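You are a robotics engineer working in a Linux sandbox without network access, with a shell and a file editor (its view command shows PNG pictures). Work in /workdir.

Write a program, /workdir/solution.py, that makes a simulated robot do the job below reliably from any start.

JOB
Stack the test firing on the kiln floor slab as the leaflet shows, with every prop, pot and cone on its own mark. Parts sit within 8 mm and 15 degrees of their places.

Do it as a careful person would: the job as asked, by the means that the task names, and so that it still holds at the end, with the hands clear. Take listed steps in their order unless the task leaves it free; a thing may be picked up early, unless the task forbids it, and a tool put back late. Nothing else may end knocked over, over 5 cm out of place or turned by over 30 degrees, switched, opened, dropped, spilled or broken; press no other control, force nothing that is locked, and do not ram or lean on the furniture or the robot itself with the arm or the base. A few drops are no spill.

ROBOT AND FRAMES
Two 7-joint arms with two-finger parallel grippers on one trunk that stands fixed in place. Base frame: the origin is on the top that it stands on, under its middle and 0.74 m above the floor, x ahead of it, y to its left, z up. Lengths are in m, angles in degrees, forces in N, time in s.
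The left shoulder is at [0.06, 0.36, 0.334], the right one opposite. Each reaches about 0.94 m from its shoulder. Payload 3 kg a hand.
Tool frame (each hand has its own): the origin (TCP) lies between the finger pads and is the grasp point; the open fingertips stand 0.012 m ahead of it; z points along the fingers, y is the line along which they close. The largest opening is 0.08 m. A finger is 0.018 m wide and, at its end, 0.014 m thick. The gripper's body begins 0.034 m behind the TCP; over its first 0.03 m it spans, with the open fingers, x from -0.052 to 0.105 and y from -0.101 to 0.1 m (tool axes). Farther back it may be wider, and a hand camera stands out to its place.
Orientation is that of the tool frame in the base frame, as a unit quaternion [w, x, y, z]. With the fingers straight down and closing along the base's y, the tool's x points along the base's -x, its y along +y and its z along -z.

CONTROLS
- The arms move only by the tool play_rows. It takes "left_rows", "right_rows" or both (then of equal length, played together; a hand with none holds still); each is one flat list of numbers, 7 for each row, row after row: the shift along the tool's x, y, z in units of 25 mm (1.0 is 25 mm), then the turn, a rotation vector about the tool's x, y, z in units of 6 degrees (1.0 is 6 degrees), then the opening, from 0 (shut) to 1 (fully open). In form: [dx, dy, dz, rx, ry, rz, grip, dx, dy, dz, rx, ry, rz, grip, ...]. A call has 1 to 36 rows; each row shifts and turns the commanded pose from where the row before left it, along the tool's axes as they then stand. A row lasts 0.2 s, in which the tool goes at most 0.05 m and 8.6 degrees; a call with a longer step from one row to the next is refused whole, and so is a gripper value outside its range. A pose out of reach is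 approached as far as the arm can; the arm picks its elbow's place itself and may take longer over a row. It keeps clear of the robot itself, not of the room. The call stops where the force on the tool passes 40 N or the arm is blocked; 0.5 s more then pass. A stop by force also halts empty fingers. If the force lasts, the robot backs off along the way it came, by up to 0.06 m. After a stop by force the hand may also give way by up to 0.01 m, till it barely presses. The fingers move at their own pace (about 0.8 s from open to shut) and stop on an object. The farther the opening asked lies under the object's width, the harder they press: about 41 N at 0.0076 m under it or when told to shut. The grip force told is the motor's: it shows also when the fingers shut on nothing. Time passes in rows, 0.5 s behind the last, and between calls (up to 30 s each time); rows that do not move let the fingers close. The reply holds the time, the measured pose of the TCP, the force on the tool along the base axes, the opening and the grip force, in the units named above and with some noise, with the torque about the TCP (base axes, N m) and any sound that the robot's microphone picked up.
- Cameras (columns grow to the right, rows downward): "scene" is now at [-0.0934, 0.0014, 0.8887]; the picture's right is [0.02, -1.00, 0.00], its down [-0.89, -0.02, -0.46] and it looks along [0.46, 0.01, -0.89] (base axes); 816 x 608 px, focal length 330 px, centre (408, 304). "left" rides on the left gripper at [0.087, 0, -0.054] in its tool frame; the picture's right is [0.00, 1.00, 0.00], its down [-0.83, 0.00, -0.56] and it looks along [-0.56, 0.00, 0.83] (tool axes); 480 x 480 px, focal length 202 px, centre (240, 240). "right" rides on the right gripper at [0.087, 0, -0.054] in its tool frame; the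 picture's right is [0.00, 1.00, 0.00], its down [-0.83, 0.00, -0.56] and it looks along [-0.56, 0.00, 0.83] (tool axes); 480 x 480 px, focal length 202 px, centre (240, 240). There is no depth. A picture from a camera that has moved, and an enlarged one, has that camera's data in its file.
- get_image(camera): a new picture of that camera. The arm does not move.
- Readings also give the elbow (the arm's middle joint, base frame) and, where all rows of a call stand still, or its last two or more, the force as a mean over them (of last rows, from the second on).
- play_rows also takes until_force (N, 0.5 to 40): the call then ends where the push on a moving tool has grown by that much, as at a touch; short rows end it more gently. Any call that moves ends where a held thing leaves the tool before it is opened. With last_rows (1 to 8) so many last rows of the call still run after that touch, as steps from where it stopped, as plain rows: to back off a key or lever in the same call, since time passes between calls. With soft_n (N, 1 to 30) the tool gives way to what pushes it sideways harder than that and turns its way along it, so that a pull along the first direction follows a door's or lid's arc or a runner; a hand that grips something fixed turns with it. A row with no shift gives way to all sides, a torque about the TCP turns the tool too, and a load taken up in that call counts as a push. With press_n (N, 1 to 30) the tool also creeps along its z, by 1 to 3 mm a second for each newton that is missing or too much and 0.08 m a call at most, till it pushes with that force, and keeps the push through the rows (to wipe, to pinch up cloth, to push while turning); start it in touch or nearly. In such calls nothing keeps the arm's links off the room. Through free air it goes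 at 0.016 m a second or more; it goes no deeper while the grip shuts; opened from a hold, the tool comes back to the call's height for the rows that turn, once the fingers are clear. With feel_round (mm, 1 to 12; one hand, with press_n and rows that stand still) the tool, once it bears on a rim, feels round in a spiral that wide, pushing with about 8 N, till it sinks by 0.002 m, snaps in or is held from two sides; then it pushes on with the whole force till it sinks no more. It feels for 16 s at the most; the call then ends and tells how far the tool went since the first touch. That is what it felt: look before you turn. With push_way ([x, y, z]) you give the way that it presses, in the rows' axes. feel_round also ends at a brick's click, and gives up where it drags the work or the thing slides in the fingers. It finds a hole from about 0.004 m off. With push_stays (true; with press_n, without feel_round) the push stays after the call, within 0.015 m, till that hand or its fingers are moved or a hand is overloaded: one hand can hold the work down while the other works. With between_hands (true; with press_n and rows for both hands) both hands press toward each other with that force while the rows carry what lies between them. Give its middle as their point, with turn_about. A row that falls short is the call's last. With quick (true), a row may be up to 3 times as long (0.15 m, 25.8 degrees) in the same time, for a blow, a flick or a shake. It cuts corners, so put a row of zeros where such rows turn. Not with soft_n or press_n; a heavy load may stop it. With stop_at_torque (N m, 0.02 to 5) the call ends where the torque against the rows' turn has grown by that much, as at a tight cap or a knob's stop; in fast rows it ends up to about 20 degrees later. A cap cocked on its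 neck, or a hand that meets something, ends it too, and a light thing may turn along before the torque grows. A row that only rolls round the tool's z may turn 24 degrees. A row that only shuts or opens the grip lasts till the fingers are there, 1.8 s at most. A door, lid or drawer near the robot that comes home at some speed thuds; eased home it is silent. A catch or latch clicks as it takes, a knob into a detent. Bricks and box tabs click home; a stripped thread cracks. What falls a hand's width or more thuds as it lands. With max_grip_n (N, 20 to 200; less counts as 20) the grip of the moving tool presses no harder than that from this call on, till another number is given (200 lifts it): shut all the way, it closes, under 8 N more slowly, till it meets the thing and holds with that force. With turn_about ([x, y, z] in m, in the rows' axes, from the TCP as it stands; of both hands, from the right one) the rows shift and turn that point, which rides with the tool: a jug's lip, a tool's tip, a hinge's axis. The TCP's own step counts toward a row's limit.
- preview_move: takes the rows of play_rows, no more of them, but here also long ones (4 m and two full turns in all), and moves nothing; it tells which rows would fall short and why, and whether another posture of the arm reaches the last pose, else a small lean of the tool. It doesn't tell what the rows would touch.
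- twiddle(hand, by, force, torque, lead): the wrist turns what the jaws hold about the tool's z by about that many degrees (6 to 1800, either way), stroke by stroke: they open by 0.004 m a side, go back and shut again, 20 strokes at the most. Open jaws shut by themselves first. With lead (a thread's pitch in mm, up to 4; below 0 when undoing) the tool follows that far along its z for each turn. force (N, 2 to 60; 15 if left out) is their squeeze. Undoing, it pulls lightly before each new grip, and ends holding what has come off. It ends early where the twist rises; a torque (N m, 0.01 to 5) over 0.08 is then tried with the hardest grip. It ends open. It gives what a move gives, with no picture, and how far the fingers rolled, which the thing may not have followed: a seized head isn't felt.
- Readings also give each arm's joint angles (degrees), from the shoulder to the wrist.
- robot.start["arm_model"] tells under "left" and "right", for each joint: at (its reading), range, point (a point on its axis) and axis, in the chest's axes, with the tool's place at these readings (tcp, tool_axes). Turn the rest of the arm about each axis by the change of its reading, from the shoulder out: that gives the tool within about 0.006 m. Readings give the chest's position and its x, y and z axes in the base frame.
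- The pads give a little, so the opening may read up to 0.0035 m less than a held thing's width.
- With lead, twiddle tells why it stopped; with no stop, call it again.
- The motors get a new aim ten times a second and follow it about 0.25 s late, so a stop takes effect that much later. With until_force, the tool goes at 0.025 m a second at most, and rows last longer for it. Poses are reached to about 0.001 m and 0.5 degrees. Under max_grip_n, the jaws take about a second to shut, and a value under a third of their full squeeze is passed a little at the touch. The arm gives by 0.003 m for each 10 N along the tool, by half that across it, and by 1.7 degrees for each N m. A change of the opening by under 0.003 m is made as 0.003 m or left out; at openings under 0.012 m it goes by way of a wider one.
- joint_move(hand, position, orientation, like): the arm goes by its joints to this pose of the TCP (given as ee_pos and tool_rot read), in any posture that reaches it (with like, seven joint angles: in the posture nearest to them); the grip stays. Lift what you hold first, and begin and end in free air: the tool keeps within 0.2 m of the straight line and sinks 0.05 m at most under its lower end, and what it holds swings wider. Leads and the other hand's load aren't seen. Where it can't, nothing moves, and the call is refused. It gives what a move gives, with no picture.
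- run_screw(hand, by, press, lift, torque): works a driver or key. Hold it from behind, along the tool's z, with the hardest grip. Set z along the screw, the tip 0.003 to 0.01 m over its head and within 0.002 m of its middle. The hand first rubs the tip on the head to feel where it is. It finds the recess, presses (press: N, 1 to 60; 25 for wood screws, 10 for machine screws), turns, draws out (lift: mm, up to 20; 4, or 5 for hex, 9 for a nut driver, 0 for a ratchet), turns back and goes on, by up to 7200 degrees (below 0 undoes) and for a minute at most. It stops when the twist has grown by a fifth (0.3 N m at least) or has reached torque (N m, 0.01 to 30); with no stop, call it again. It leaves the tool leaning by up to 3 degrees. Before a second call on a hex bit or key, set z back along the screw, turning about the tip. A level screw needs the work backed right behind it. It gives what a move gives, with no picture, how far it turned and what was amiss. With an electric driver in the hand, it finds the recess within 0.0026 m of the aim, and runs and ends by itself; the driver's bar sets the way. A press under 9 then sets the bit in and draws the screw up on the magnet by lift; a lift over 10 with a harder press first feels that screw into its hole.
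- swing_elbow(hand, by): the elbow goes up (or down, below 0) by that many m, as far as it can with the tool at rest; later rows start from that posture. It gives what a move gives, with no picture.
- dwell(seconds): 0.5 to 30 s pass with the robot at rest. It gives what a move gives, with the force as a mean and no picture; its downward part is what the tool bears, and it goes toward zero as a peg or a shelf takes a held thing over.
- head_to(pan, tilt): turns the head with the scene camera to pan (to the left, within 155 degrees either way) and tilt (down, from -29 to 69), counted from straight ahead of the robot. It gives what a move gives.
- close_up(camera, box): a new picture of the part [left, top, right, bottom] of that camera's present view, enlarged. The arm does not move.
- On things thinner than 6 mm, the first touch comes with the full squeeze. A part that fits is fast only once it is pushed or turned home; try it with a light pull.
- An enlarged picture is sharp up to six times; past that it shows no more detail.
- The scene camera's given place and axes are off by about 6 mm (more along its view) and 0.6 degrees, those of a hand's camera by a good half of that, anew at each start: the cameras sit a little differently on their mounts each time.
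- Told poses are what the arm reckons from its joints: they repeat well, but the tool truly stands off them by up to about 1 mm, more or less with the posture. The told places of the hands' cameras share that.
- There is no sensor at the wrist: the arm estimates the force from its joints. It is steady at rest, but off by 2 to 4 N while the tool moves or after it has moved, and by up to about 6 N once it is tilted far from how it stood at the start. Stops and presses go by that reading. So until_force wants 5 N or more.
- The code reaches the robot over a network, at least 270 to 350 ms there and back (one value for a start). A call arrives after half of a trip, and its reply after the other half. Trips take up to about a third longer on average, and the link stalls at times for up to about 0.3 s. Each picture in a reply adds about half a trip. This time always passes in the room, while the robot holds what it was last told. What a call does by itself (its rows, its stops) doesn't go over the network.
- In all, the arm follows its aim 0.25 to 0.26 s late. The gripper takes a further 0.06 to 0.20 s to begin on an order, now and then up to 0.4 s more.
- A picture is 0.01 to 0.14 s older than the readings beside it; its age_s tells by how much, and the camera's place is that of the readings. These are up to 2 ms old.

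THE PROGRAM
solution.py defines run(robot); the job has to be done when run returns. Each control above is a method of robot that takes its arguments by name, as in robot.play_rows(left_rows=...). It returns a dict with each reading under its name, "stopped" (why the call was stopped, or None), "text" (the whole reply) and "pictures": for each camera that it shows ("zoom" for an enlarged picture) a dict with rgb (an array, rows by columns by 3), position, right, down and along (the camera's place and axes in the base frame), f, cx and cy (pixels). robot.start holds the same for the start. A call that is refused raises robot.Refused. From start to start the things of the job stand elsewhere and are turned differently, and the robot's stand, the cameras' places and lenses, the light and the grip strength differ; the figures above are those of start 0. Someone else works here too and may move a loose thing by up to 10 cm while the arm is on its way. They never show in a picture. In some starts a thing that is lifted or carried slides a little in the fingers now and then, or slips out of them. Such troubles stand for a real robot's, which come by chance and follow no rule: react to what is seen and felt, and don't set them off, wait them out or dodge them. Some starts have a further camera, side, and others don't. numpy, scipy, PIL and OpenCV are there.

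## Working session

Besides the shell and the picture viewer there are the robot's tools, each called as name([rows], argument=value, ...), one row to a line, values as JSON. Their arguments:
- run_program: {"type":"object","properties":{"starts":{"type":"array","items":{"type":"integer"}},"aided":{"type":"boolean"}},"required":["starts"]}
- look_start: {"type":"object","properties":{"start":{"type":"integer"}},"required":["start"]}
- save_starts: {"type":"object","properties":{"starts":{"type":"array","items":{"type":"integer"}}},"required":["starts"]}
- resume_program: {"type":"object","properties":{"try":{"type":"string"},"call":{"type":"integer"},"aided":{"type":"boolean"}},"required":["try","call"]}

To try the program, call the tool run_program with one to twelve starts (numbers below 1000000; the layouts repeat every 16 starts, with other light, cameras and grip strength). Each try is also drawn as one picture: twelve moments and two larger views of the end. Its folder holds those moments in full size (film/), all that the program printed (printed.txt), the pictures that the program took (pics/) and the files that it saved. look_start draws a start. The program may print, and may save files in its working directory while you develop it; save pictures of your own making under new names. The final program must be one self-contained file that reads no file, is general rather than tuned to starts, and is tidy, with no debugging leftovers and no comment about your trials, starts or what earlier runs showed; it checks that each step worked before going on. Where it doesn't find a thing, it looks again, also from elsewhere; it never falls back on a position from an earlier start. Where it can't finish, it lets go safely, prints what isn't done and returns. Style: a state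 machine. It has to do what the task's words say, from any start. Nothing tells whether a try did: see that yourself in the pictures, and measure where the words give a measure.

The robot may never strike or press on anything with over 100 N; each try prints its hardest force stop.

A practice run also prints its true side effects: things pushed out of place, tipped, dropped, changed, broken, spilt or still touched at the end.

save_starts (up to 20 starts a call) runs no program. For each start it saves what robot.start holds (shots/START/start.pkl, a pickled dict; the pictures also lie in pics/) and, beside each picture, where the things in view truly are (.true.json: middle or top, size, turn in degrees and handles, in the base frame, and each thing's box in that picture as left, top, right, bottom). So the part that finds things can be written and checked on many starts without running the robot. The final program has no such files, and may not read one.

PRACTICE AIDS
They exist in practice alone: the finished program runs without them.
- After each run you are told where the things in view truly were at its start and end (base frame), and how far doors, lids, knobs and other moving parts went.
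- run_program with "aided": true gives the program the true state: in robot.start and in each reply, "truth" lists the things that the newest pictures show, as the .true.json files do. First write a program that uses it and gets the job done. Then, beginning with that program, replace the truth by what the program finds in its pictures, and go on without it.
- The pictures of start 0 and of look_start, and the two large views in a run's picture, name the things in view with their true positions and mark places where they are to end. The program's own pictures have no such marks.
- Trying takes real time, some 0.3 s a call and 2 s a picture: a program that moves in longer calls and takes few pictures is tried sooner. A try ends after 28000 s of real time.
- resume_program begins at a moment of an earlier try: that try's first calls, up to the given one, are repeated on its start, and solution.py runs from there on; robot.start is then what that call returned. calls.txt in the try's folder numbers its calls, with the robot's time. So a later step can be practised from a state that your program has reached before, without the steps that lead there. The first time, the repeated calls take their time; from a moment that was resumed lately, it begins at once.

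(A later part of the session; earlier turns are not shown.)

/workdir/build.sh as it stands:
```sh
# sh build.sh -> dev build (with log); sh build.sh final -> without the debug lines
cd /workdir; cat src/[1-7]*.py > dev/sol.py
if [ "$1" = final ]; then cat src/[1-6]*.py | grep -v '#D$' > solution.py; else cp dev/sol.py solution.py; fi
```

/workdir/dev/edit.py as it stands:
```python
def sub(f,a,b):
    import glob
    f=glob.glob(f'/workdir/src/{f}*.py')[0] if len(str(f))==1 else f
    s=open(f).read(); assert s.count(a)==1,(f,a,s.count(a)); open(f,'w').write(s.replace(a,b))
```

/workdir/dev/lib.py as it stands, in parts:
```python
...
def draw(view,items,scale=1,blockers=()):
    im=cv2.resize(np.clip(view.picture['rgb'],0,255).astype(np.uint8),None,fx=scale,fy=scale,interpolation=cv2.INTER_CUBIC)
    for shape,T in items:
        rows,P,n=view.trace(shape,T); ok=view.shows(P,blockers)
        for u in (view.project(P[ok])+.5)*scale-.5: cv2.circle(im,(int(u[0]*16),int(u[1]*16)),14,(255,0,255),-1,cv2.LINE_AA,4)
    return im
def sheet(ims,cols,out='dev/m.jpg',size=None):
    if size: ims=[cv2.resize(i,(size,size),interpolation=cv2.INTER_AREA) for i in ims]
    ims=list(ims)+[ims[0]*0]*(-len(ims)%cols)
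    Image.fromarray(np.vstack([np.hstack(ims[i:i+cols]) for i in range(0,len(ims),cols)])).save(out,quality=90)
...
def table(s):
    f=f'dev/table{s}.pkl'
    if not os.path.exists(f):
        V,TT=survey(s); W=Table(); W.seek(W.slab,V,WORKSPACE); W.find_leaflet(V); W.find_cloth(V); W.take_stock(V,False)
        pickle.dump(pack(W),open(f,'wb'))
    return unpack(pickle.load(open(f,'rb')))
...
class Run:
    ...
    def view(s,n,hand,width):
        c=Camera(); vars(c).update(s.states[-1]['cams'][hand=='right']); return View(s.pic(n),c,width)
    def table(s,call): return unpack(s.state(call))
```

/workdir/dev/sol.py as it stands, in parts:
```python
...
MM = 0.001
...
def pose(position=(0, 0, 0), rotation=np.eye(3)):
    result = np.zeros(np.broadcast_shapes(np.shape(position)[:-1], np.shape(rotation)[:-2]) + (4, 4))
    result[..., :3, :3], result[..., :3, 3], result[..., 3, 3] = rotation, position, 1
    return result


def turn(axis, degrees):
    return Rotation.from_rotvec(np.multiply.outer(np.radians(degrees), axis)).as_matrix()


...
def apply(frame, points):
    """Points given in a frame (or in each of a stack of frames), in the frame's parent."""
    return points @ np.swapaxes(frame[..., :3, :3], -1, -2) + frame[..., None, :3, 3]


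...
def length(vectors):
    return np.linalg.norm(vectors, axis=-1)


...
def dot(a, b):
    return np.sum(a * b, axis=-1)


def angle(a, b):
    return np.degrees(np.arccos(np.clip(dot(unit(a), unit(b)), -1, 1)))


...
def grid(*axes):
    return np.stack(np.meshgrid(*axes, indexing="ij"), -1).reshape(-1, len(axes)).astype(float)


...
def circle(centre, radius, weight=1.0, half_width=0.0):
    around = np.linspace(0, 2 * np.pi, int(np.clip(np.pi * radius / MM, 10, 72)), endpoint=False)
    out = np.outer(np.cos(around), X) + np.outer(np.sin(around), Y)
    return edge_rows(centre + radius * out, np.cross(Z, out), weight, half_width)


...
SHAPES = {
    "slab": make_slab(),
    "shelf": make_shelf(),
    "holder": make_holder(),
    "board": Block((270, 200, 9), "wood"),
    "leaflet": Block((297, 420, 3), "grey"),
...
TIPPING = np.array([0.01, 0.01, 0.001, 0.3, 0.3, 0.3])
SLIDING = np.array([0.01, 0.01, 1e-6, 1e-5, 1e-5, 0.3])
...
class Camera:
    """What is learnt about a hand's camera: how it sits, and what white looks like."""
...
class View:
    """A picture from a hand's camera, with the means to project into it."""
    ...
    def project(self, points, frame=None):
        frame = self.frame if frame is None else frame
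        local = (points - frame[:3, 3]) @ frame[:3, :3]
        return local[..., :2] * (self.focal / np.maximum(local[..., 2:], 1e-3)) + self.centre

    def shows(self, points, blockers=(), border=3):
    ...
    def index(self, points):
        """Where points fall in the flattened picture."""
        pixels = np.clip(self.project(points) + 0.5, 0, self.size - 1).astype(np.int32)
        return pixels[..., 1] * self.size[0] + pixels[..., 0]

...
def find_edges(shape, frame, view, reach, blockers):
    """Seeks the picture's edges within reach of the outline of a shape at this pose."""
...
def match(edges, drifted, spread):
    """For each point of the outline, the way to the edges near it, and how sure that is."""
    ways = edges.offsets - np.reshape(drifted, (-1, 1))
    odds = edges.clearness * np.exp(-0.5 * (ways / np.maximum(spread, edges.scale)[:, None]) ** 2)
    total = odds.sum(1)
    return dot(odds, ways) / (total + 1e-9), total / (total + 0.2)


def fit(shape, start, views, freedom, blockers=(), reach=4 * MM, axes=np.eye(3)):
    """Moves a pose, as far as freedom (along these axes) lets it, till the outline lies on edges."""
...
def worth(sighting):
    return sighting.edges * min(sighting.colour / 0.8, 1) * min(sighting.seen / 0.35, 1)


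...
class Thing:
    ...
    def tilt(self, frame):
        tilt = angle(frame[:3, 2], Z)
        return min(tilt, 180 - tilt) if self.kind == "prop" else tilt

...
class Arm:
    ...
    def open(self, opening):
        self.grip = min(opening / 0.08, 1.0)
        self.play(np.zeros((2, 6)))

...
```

View /workdir/dev/m.jpg

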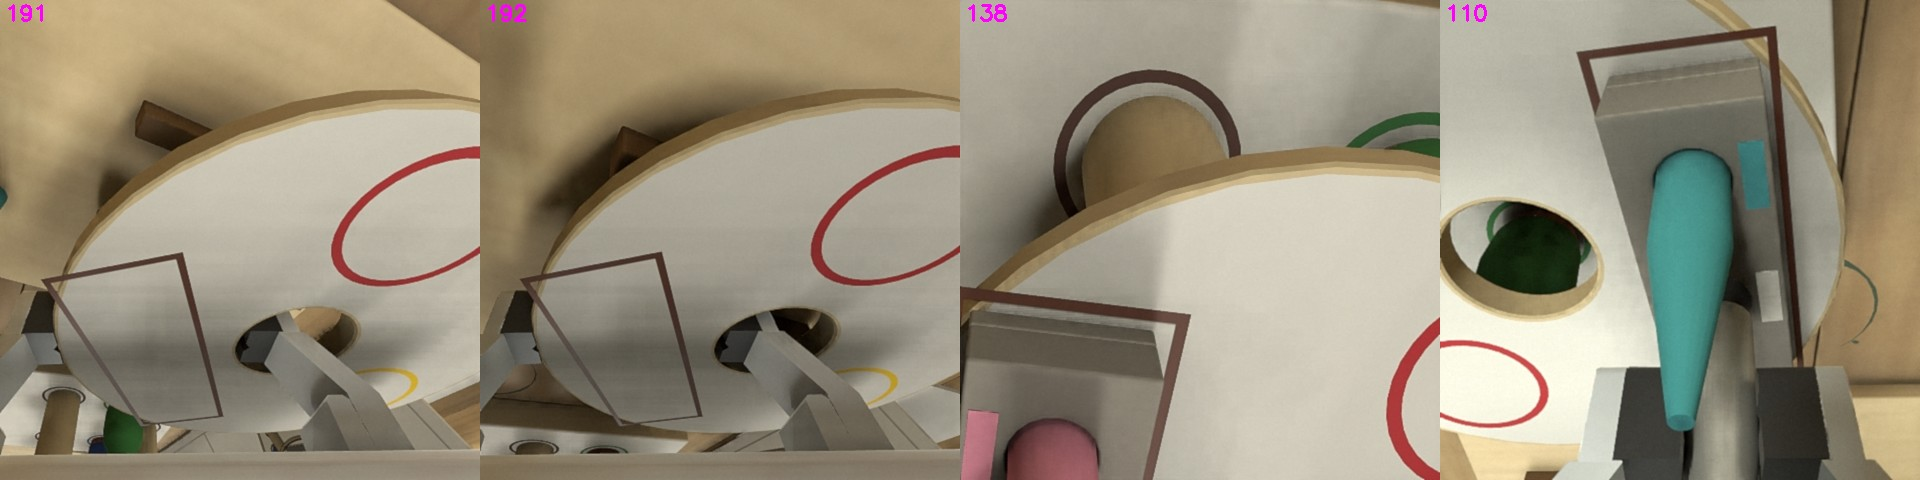

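```bash
cd /workdir && sed -n '/ p103 transfer/,/ p111 down/p' runs/013_start9/log.txt | cut -c1-170;  sed -n '/ p241 transfer/,/ p249 down/p' runs/013_start9/log.txt | cut -c1-170; sed -n '/ p158 transfer/,/ p166 down/p' runs/013_start3/log.txt | cut -c1-170; grep -h "misfit" runs/013_start*/log.txt | sed 's/.*mount//'
```

```text
399 c253 p103 transfer <left white cost 1.6 pitch 0 at [0.0 0.0 -5.5] open 22 goal (500.9 30.3 120.3 yaw-45 tilt0.0) MARK>
399 c253 p103 == APPROACH
402 c254 p103 route left 0.18 0.00
405 c258 p105 track white <(613.1 305.5 40.9 yaw0 tilt1.6) e0.90 c1.00 s1.00> [-0.9 2.3 1.6] ERR[-1.9 2.5 3.9] tilt 0
405 c258 p105 == GRASP
413 c261 p105 width 12.00 12.50
415 c263 p106 follow white <(612.8 304.8 85.1 yaw-0 tilt1.8) e0.85 c0.92 s0.53>  0.00 [0.0 0.1 -1.0] ERR[-2.2 1.8 2.1] tilt 0
415 c263 p106 == CARRY
415 c263 p106 delivery <left white cost 2.9 pitch 0 at [0.0 0.0 -5.5] open 22 goal (500.9 30.3 120.3 yaw-45 tilt0.0) MARK>
415 c263 p106 route left 0.21 0.00
423 c266 p106 == SET_DOWN
423 c267 p107 follow white <(500.0 29.8 165.8 yaw-45 tilt0.0) e0.93 c0.96 s0.56>  -0.00 [0.0 -0.9 0.2] ERR[-0.0 3.8 2.8] tilt 2
423 c268 p108 realign holder <(500.6 29.7 93.8 yaw8 tilt0.0) e0.97 c0.89 s0.70> [-0.3 -0.6 0.0] ERR[-0.4 -0.3 -0.2] tilt 0
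426 c270 p109 follow white <(500.8 29.7 134.1 yaw-45 tilt0.3) e0.95 c0.96 s0.44>  -0.01 [0.0 0.4 -0.9] ERR[-0.2 2.7 2.1] tilt 2
426 c271 p110 realign holder <(500.4 29.6 93.8 yaw8 tilt0.0) e0.99 c0.79 s0.42> [-0.2 -0.1 -0.0] ERR[-0.6 -0.4 -0.2] tilt 0
430 c273 p110 glide stopped in row 4 (left hand): the force on the tool changed by as much as was asked; the commanded pose now lies on the row's line, as far along as th
430 c274 p111 follow white <(501.2 28.9 132.0 yaw-45 tilt0.4) e0.95 c0.98 s0.46>  0.01 [0.0 -0.0 -0.1] ERR[-0.8 2.9 2.0] tilt 2
430 c274 p111 down [0.7 -0.7 11.7] [-0.4 -0.8 -0.2]
906 c600 p241 transfer <left pink cost 1.8 pitch 0 at [0.0 -0.0 -5.5] open 22 goal (504.2 1.5 119.9 yaw-120 tilt0.0) MARK>
906 c600 p241 == APPROACH
909 c601 p241 route left 0.18 0.00
912 c605 p243 track pink <(630.4 94.1 31.9 yaw-75 tilt1.7) e0.97 c1.00 s1.00> [-2.1 1.2 3.9] ERR[-2.6 1.1 3.9] tilt 0
912 c605 p243 == GRASP
920 c608 p243 width 12.00 12.50
922 c610 p244 follow pink <(630.2 94.3 75.0 yaw-75 tilt1.8) e0.90 c0.95 s0.64>  -0.05 [0.0 0.1 -2.2] ERR[-2.8 1.3 2.0] tilt 0
922 c610 p244 == CARRY
922 c610 p244 delivery <left pink cost 3.0 pitch 0 at [0.0 -0.0 -5.5] open 22 goal (504.2 1.5 119.9 yaw-150 tilt0.0) MARK>
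922 c610 p244 route left 0.18 0.00
929 c613 p244 == SET_DOWN
929 c614 p245 follow pink <(503.5 1.9 164.7 yaw-150 tilt0.1) e0.95 c0.86 s0.66>  0.01 [0.0 -0.2 -0.3] ERR[0.5 2.9 2.7] tilt 2
929 c615 p246 realign holder <(500.4 29.8 93.4 yaw8 tilt0.0) e0.92 c0.90 s0.78> [0.2 -1.4 0.0] ERR[-0.6 -0.2 -0.6] tilt 0
932 c617 p247 follow pink <(504.7 0.4 134.3 yaw-150 tilt0.2) e0.94 c0.91 s0.66>  0.02 [0.0 -0.1 -0.0] ERR[0.7 2.4 2.3] tilt 2
932 c618 p248 realign holder <(500.3 29.9 93.4 yaw8 tilt0.0) e0.87 c0.82 s0.66> [-0.1 0.1 0.0] ERR[-0.7 -0.1 -0.6] tilt 0
936 c620 p248 glide stopped in row 3 (left hand): the force on the tool changed by as much as was asked; the commanded pose now lies on the row's line, as far along as th
936 c621 p249 follow pink <(505.0 0.1 132.4 yaw-150 tilt0.1) e0.89 c0.88 s0.67>  0.08 [0.0 -0.2 0.0] ERR[0.0 3.1 2.4] tilt 2
936 c621 p249 down [0.7 -0.1 12.5] [-0.2 0.3 0.9]
588 c379 p158 transfer <left pink cost 1.4 pitch 0 at [0.0 -0.0 -5.5] open 22 goal (493.5 -8.7 120.3 yaw-30 tilt0.0) MARK>
588 c379 p158 == APPROACH
591 c380 p158 route left 0.18 0.00
595 c384 p160 track pink <(586.9 245.3 40.3 yaw0 tilt1.1) e0.98 c1.00 s1.00> [0.1 1.5 3.3] ERR[-1.1 2.3 3.3] tilt 0
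595 c384 p160 == GRASP
602 c386 p160 width 12.00 12.50
604 c388 p161 follow pink <(586.2 245.2 84.6 yaw-0 tilt1.0) e0.95 c0.95 s0.54>  0.01 [0.0 -0.1 -1.1] ERR[-0.8 2.2 2.6] tilt 0
604 c388 p161 == CARRY
604 c388 p161 delivery <left pink cost 2.5 pitch 0 at [0.0 -0.0 -5.5] open 22 goal (493.5 -8.7 120.3 yaw-30 tilt0.0) MARK>
604 c388 p161 route left 0.21 0.00
612 c391 p161 glide None [0.0 -1.6 -0.5]
612 c391 p161 == SET_DOWN
612 c392 p162 follow pink <(493.3 -10.2 164.3 yaw-31 tilt0.1) e0.94 c0.97 s0.55>  -0.01 [0.0 -0.2 -0.4] ERR[0.3 1.8 2.3] tilt 1
612 c393 p163 realign holder <(494.1 21.9 93.8 yaw-2 tilt0.0) e0.91 c0.91 s0.72> [-0.3 0.6 0.0] ERR[-0.9 -0.1 -0.2] tilt 0
615 c395 p164 follow pink <(492.6 -7.6 135.2 yaw-31 tilt0.1) e0.93 c0.94 s0.43>  0.01 [0.0 0.2 0.7] ERR[0.6 2.4 2.2] tilt 1
615 c396 p165 realign holder <(494.1 21.8 93.8 yaw-2 tilt0.0) e0.95 c0.86 s0.58> [0.0 -0.1 0.0] ERR[-0.9 -0.2 -0.2] tilt 0
619 c398 p165 glide stopped in row 4 (left hand): the force on the tool changed by as much as was asked; the commanded pose now lies on the row's line, as far along as th
619 c399 p166 follow pink <(493.5 -8.2 132.8 yaw-30 tilt0.3) e0.92 c0.94 s0.45>  0.01 [0.0 0.0 -0.1] ERR[0.5 1.8 2.8] tilt 1
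619 c399 p166 down [0.3 -0.0 12.5] [1.3 0.7 3.3]
 [-3.5 -0.5 -5.7 0.2 0.4 0.2]
 [-1.2 1.7 -4.0 0.1 -0.2 0.1]
 [-1.2 -0.1 -0.5 -0.1 -0.2 -0.1]
 [0.6 -1.8 6.5 0.0 -0.1 0.2]
 [3.0 1.9 13.7 0.2 0.2 0.4]
 [5.2 3.9 4.8 0.1 0.3 0.1]
 [-2.8 -2.1 -2.6 0.0 0.0 0.0]
 [1.8 2.3 -0.9 -0.1 -0.4 0.0]
 [1.2 0.5 -8.6 0.1 0.2 -0.5]
 [0.9 2.6 0.9 0.2 -0.1 -0.0]
 [-1.1 -3.5 1.2 0.4 0.4 0.0]
 [-3.2 -0.3 0.5 0.2 0.5 0.2]
```

```bash
cd /workdir && cat >> dev/lib.py <<'E'
import re
def parse(l):
    m=re.search(r'<\((\S+) (\S+) (\S+) yaw(\S+) tilt([\d.]+)(?:@(\S+))?\)',l); v=[float(x or 0) for x in m.groups()]
    T=pose(np.array(v[:3])*MM,turn(Z,v[5])@turn(Y,v[4] if m[6] else 0)@turn(Z,v[3]-v[5]))
    e=re.search(r'ERR\[(.*?)\]',l); return T,(e and np.array(e[1].split(),float)*MM)
def events(R,word,kinds=None):
    arm=None
    for l in R.log:
        w=l.split()
        if w[3]=='transfer' and w[4]!='None': arm=w[4][1:]; op=float(w[w.index('open')+1])*MM
        if w[3]=='width': wd=float(w[4])*MM
        if w[3]==word and (kinds is None or w[4] in kinds): yield dict(kind=w[4],arm=arm,call=int(w[1][1:]),p=int(w[2][1:]),open=wd if word in('follow','realign') else op,line=l)
E
cat > dev/t16.py <<'E'
from lib import *
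S=[]
for d in sorted(glob.glob('runs/013*')):
    R=Run(d[5:])
    for e in events(R,'track',('teal','pink')):
        T,err=parse(e['line'])
        if T[2,3]<.05 and length(err)<.006: S.append((e['kind'],pose(T[:3,3]-err),R.view(e['p'],e['arm'],e['open'])))
print(len(S)); pickle.dump([(k,T,v.picture,vars(v.camera),v.opening) for k,T,v in S],open('dev/cones.pkl','wb'))
ims=[];rows=[]
for k,T,v in S:
    sh=SHAPES[k]; s=fit(sh,T,[v],SLIDING,reach=3*MM); E=find_edges(sh,s.pose,v,1.5*MM,())
    w,su=match(E,0*E.scale,.6*MM); c=v.project(apply(s.pose,E.points*[0,0,.9])); sg=np.sign(dot(E.normals,E.pixels-c))
    rows.append(np.c_[E.points[:,2]/MM+28,w*sg/MM,su,E.weights]); ims.append(draw(v,[(sh,s.pose)],2))
r=np.vstack(rows)
for a,b in zip([-1,.5,1.5,8,16,22,26,28,32,38,44,50,55.9],[.5,1.5,8,16,22,26,28,32,38,44,50,55.9,57]):
    m=(r[:,0]>a)&(r[:,0]<=b)&(r[:,2]>.5); print(a,b,m.sum(),np.median(r[m,1]).round(2) if m.any() else '')
sheet(ims[:3],3,size=660)
E
python3 dev/t16.py
```

```text
19
-1 0.5 0 
0.5 1.5 170 0.06
1.5 8 152 0.16
8 16 152 0.17
16 22 114 0.16
22 26 76 0.17
26 28 25 0.16
28 32 76 0.29
32 38 114 0.19
38 44 114 0.12
44 50 114 0.01
50 55.9 114 -0.04
55.9 57 190 0.03
```

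View /workdir/dev/m.jpg

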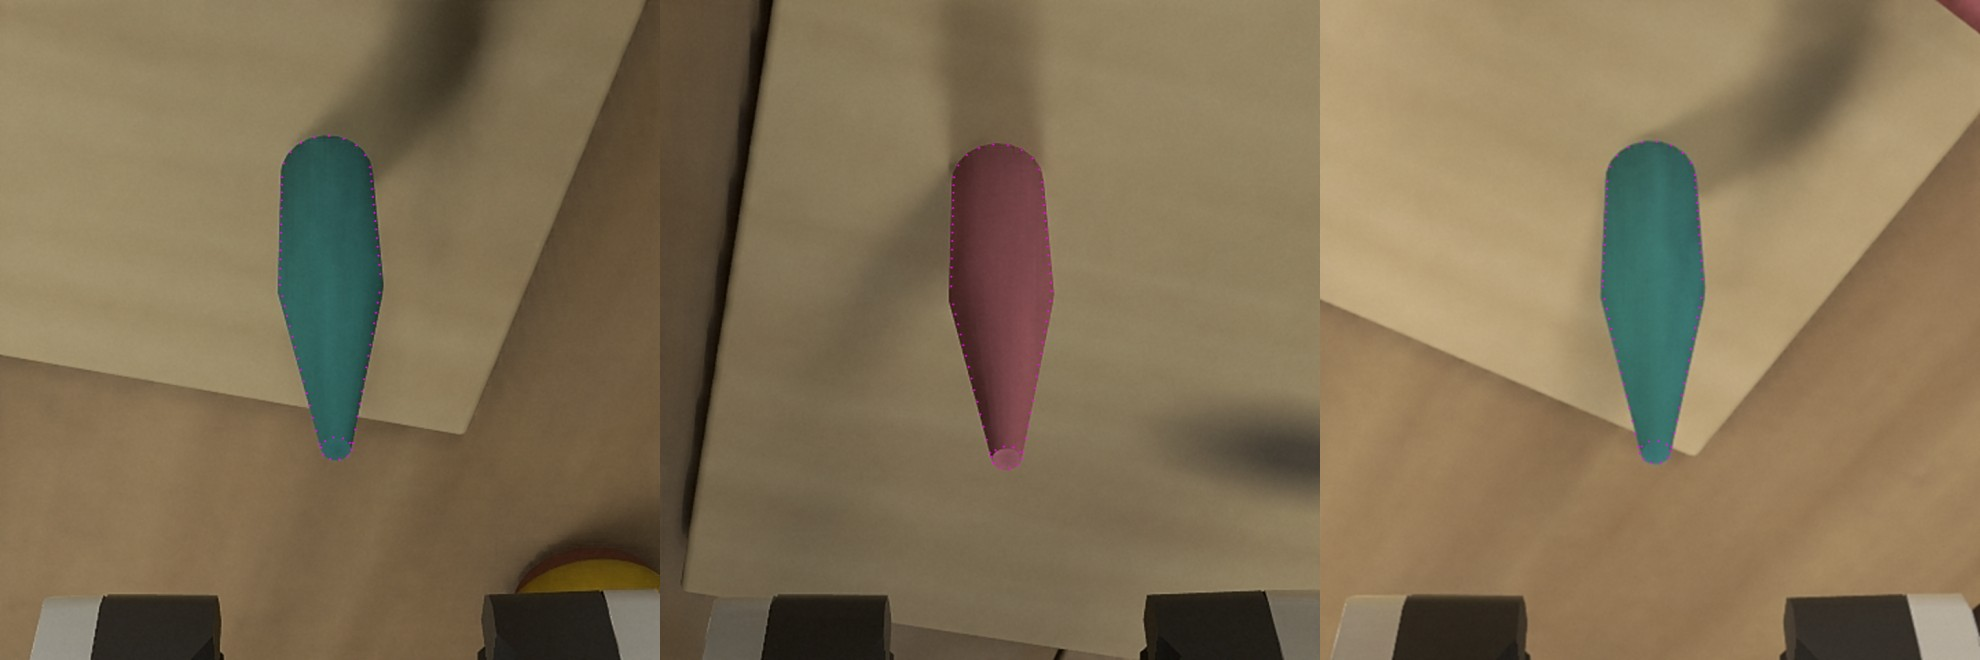

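```bash
cd /workdir && cat > dev/t17.py <<'E'
from lib import *
for k,T,p,c,o in pickle.load(open('dev/cones.pkl','rb')):
    cam=Camera(); vars(cam).update(c); v=View(p,cam,o); sh=SHAPES[k]
    f=fit(sh,T,[v],TIPPING,reach=5*MM); r=fit(sh,T,[v],SLIDING,reach=2*MM)
    print(k,fmt((f.pose-T)[:3,3]/MM),fmt(angle(f.pose[:3,2],Z)),fmt(worth(f)),'|',fmt((r.pose-T)[:3,3]/MM),fmt(worth(r)))
E
python3 dev/t17.py > /tmp/a.txt; python3 - <<'E'
import sys; sys.path.insert(0,'/workdir/dev')
from edit import sub
sub(1,'[(5.6, 0), (6.25, 1), (6.25, 27), (1.6, 56)]','[(5.6, 0), (6.42, 1), (6.42, 28), (1.5, 56)]')
E
sh build.sh; python3 dev/t17.py | paste /tmp/a.txt -; python3 dev/t16.py
```

```text
teal [-0.7 -0.4 0.9] 0.39 0.98 | [-1.0 -1.0 0.0] 0.96	teal [-1.0 -1.0 0.1] 0.27 1.00 | [-1.0 -1.1 -0.0] 1.00
pink [-1.2 -1.2 1.0] 0.04 0.97 | [-0.9 -0.6 0.0] 0.95	pink [-0.9 -0.6 0.2] 0.04 1.00 | [-0.8 -0.5 0.0] 1.00
teal [-0.1 0.2 0.8] 0.32 0.98 | [0.2 -0.4 0.0] 0.96	teal [0.2 -0.4 0.0] 0.24 0.98 | [0.2 -0.5 -0.0] 0.97
teal [0.3 -0.9 0.5] 0.08 0.99 | [0.3 -0.6 0.0] 0.99	teal [0.3 -0.3 -0.3] 0.05 1.00 | [0.3 -0.5 -0.0] 1.00
pink [-0.0 0.4 1.1] 0.11 0.96 | [0.2 -0.4 0.0] 0.92	pink [0.1 -0.3 0.3] 0.12 0.99 | [0.2 -0.5 0.0] 0.99
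teal [-0.1 -0.3 0.8] 0.05 0.98 | [-0.1 0.3 0.0] 0.96	teal [-0.1 0.3 0.1] 0.03 1.00 | [-0.1 0.4 0.0] 1.00
teal [-0.4 -0.4 0.9] 0.19 0.96 | [-0.1 0.2 0.0] 0.93	teal [-0.1 0.1 0.2] 0.12 1.00 | [-0.0 0.3 0.0] 1.00
pink [-0.6 0.6 1.2] 0.06 0.96 | [-0.3 -0.3 0.0] 0.90	pink [-0.3 -0.1 0.4] 0.21 1.00 | [-0.2 -0.4 0.0] 1.00
teal [-0.5 1.5 0.5] 0.40 0.99 | [-0.2 1.3 0.0] 0.99	teal [-0.1 1.1 -0.2] 0.42 0.99 | [-0.2 1.2 -0.0] 1.00
pink [-0.6 1.6 0.8] 0.35 0.97 | [-0.3 1.1 0.0] 0.96	pink [-0.3 1.1 0.1] 0.32 0.99 | [-0.2 1.0 -0.0] 0.99
pink [-0.7 0.9 0.8] 0.32 0.98 | [-0.1 0.6 0.0] 0.97	pink [-0.1 0.6 0.1] 0.27 1.00 | [-0.0 0.5 -0.0] 1.00
teal [0.1 0.9 0.8] 0.47 0.98 | [0.4 0.4 0.0] 0.96	teal [0.4 0.3 0.0] 0.32 0.98 | [0.4 0.3 -0.0] 0.98
pink [-0.5 0.9 1.1] 0.29 0.95 | [-0.1 0.1 0.0] 0.92	pink [-0.1 0.3 0.3] 0.14 0.99 | [-0.0 0.0 0.0] 0.98
pink [1.2 0.3 0.9] 1.45 0.92 | [-0.1 0.2 0.0] 0.94	pink [1.1 0.3 0.3] 2.76 0.90 | [-0.2 0.2 0.0] 1.00
pink [0.2 -0.4 0.9] 0.20 0.97 | [0.6 0.2 0.0] 0.94	pink [0.5 0.2 0.2] 0.15 1.00 | [0.6 0.3 0.0] 1.00
pink [0.2 0.2 1.0] 0.13 0.96 | [-0.4 -0.3 0.0] 0.92	pink [-0.3 -0.3 0.3] 0.14 0.99 | [-0.5 -0.4 0.0] 1.00
teal [-0.0 0.7 0.6] 0.17 0.98 | [-0.3 0.9 0.0] 0.97	teal [0.5 0.3 0.1] 2.78 0.86 | [-0.4 0.9 -0.0] 0.99
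teal [0.9 0.1 0.9] 0.22 0.98 | [1.0 0.7 0.0] 0.95	teal [1.1 0.7 0.1] 0.18 1.00 | [1.1 0.8 0.0] 1.00
pink [-0.9 0.1 1.4] 0.25 0.94 | [0.1 -0.5 0.0] 0.86	pink [-0.3 -0.3 0.7] 0.14 1.00 | [0.2 -0.5 0.0] 0.99
19
-1 0.5 0 
0.5 1.5 184 0.0
1.5 8 114 0.02
8 16 152 0.02
16 22 114 0.02
22 26 76 0.02
26 28 63 -0.0
28 32 76 -0.0
32 38 114 -0.01
38 44 114 -0.02
44 50 114 -0.04
50 55.9 114 -0.01
55.9 57 190 0.02
```

```bash
cd /workdir && sed -n '/c189 /,/c215 /p' runs/013_start19/log.txt | cut -c1-220; cat > dev/t18.py <<'E'
from lib import *
ims=[]
for d in ('013_start10','013_start3','013_start0'):
    R=Run(d); W=R.table(9999); H=W.shelf_home; best=None
    for e in events(R,'track',('holder','teal','white','pink','yellow','red')):
        v=R.view(e['p']-1,e['arm'],e['open']); P=apply(H,grid((-.08,.08),(-.05,.05),[0]))
        if v.shows(P).all():
            a=cv2.contourArea(cv2.convexHull(v.project(P).astype(np.float32)))
            if best is None or a>best[0]: best=(a,v)
    if best:
        v=best[1]; G=grid(np.arange(-100,100,.4)*MM,np.arange(-100,100,.4)*MM,[-.004]); im=cv2.remap(v.picture['rgb'],v.project(apply(H,G)).reshape(500,500,2).astype(np.float32),None,cv2.INTER_CUBIC)
        for k in range(0,500,25): im[k,::3]=255; im[::3,k]=255
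        cv2.circle(im,(250,250),187,(255,0,255)); ims.append(im)
sheet(ims,len(ims))
E
python3 dev/t18.py
```

```text
Traceback (most recent call last):
  File "/workdir/dev/t18.py", line 14, in <module>
    sheet(ims,len(ims))
    ~~~~~^^^^^^^^^^^^^^
  File "/workdir/dev/lib.py", line 25, in sheet
    ims=list(ims)+[ims[0]*0]*(-len(ims)%cols)
                   ~~~^^^
IndexError: list index out of range
```

View /workdir/dev/m.jpg

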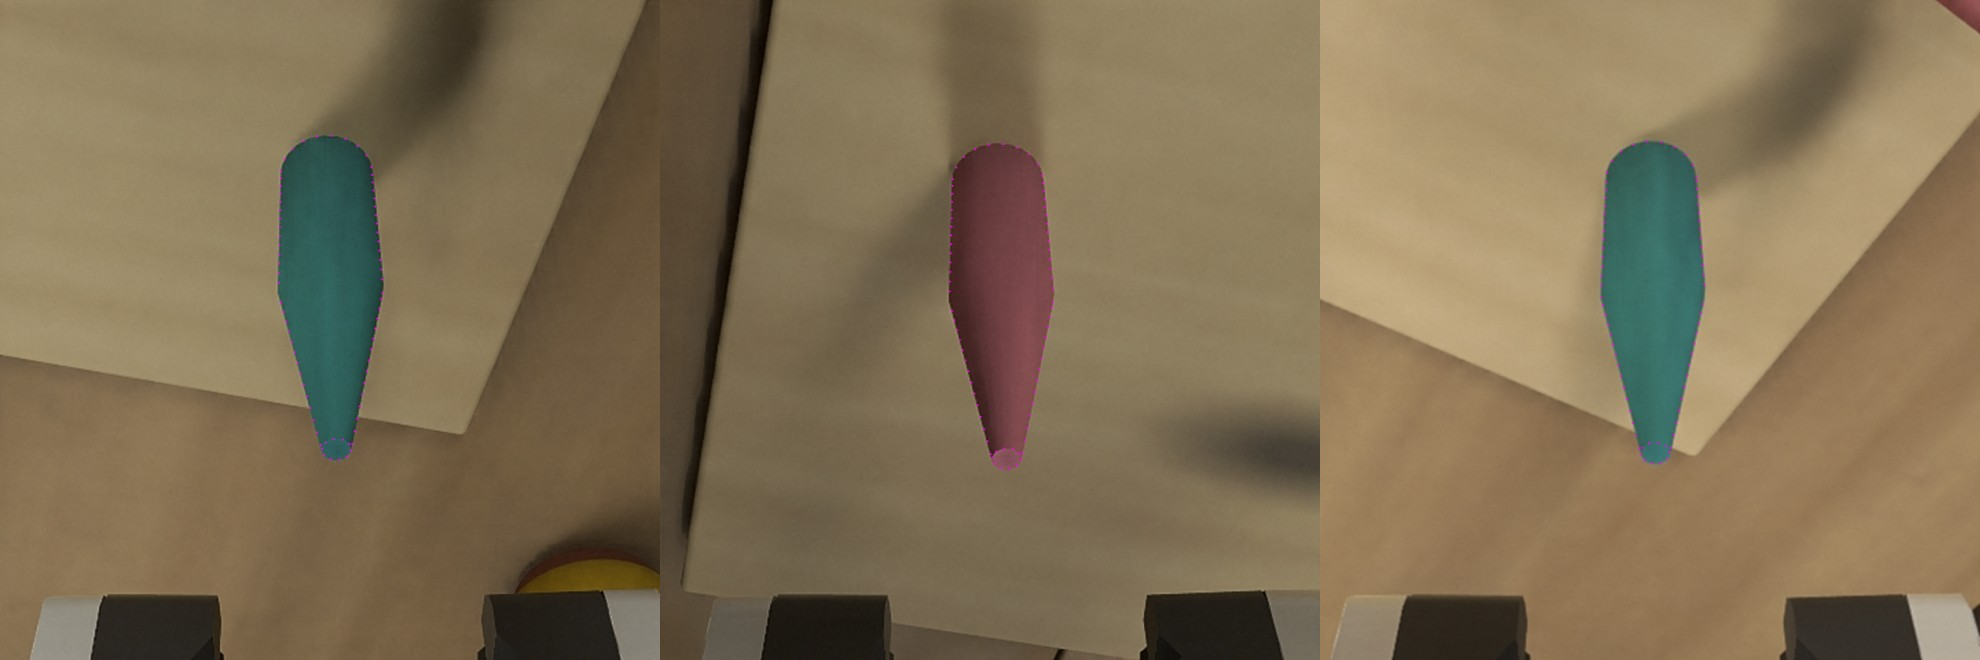

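```bash
cd /workdir && grep -B8 -A14 "SETBACK" runs/013_start19/log.txt | cut -c1-220; cat > dev/t18.py <<'E'
from lib import *
ims=[]
for d in ('013_start10','013_start9','013_start0','013_start4'):
    R=Run(d); W=R.table(9999); H=W.shelf_home; best=None; seen=set(); on=False
    for l in R.log:
        w=l.split()
        if w[3]=='route': arm=w[4]
        if w[3]=='transfer': on=w[5] in('teal','white','pink','red')
        p=int(w[2][1:])
        for p in (p-1,p):
          if not on or p in seen: continue
          seen.add(p); v=R.view(p,arm,.02); P=apply(H,grid((-.07,.07),(-.04,.04),[0]))
          if v.shows(P).mean()>.7:
            a=cv2.contourArea(cv2.convexHull(v.project(P).astype(np.float32)))
            if best is None or a>best[0]: best=(a,v)
    if best:
        v=best[1]; G=grid(np.arange(-100,100,.4)*MM,np.arange(-100,100,.4)*MM,[-.004]); im=cv2.remap(v.picture['rgb'],v.project(apply(H,G)).reshape(500,500,2).astype(np.float32),None,cv2.INTER_CUBIC)
        for k in range(0,500,25): im[k,::3]=255; im[::3,k]=255
        cv2.circle(im,(250,250),187,(255,0,255)); ims.append(im)
sheet(ims,len(ims))
E
python3 dev/t18.py
```

```text
292 c190 p78 == GRASP
297 c191 p78 glide None [0.9 -1.0 -0.2]
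298 c192 p78 width 58.40 59.00
300 c194 p79 follow shelf <(469.9 -233.8 78.2 yaw2 tilt0.4) e0.92 c0.89 s0.62> FREE 0.13 [0.9 0.5 0.1] ERR[-1.1 -0.8 0.2] tilt 0
300 c194 p79 == CARRY
300 c194 p79 delivery <left shelf cost 0.3 pitch 0 at [44.9 -12.0 -3.3] open 69 goal (449.9 22.8 82.0 yaw-2 tilt0.0) MARK>
300 c194 p79 route left 0.12 0.00
302 c195 p79 glide stopped in row 3 (left hand): the held thing left the tool; the commanded pose is now the measured one [0.3 0.5 0.0]
302 c195 p79 SETBACK the left hand was stopped on its way
302 c195 p79 == RECOVER
304 c196 p79 == INSPECT
304 c196 p79 route left 0.12 0.00
308 c199 p80 route left 0.25 0.00
311 c200 p80 swing None [43.6 28.8 0.0 87.6 -4.2 93.3 -187.5] [41.0 28.9 3.2 87.6 -5.4 93.4 -186.7]
312 c202 p81 == SURVEY
312 c202 p81 route left 0.25 0.00
318 c203 p81 swing None [20.9 4.8 0.0 97.2 7.1 96.7 20.6] [26.6 4.9 -5.9 97.2 7.3 96.7 20.4]
322 c209 p85 route left 0.42 0.00
326 c210 p85 swing None [-14.3 0.9 0.0 101.9 -4.9 96.6 -14.0] [6.8 1.1 -21.1 101.7 -4.6 96.6 -13.9]
328 c211 p85 glide None [-0.6 1.4 -0.2]
329 c216 p89 route right 0.42 0.00
337 c223 p93 route right 0.42 0.00
341 c224 p93 swing None [-14.3 0.9 0.0 101.9 -4.9 96.6 -14.0] [0.5 0.8 -14.7 102.0 -4.7 96.4 -14.2]
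```

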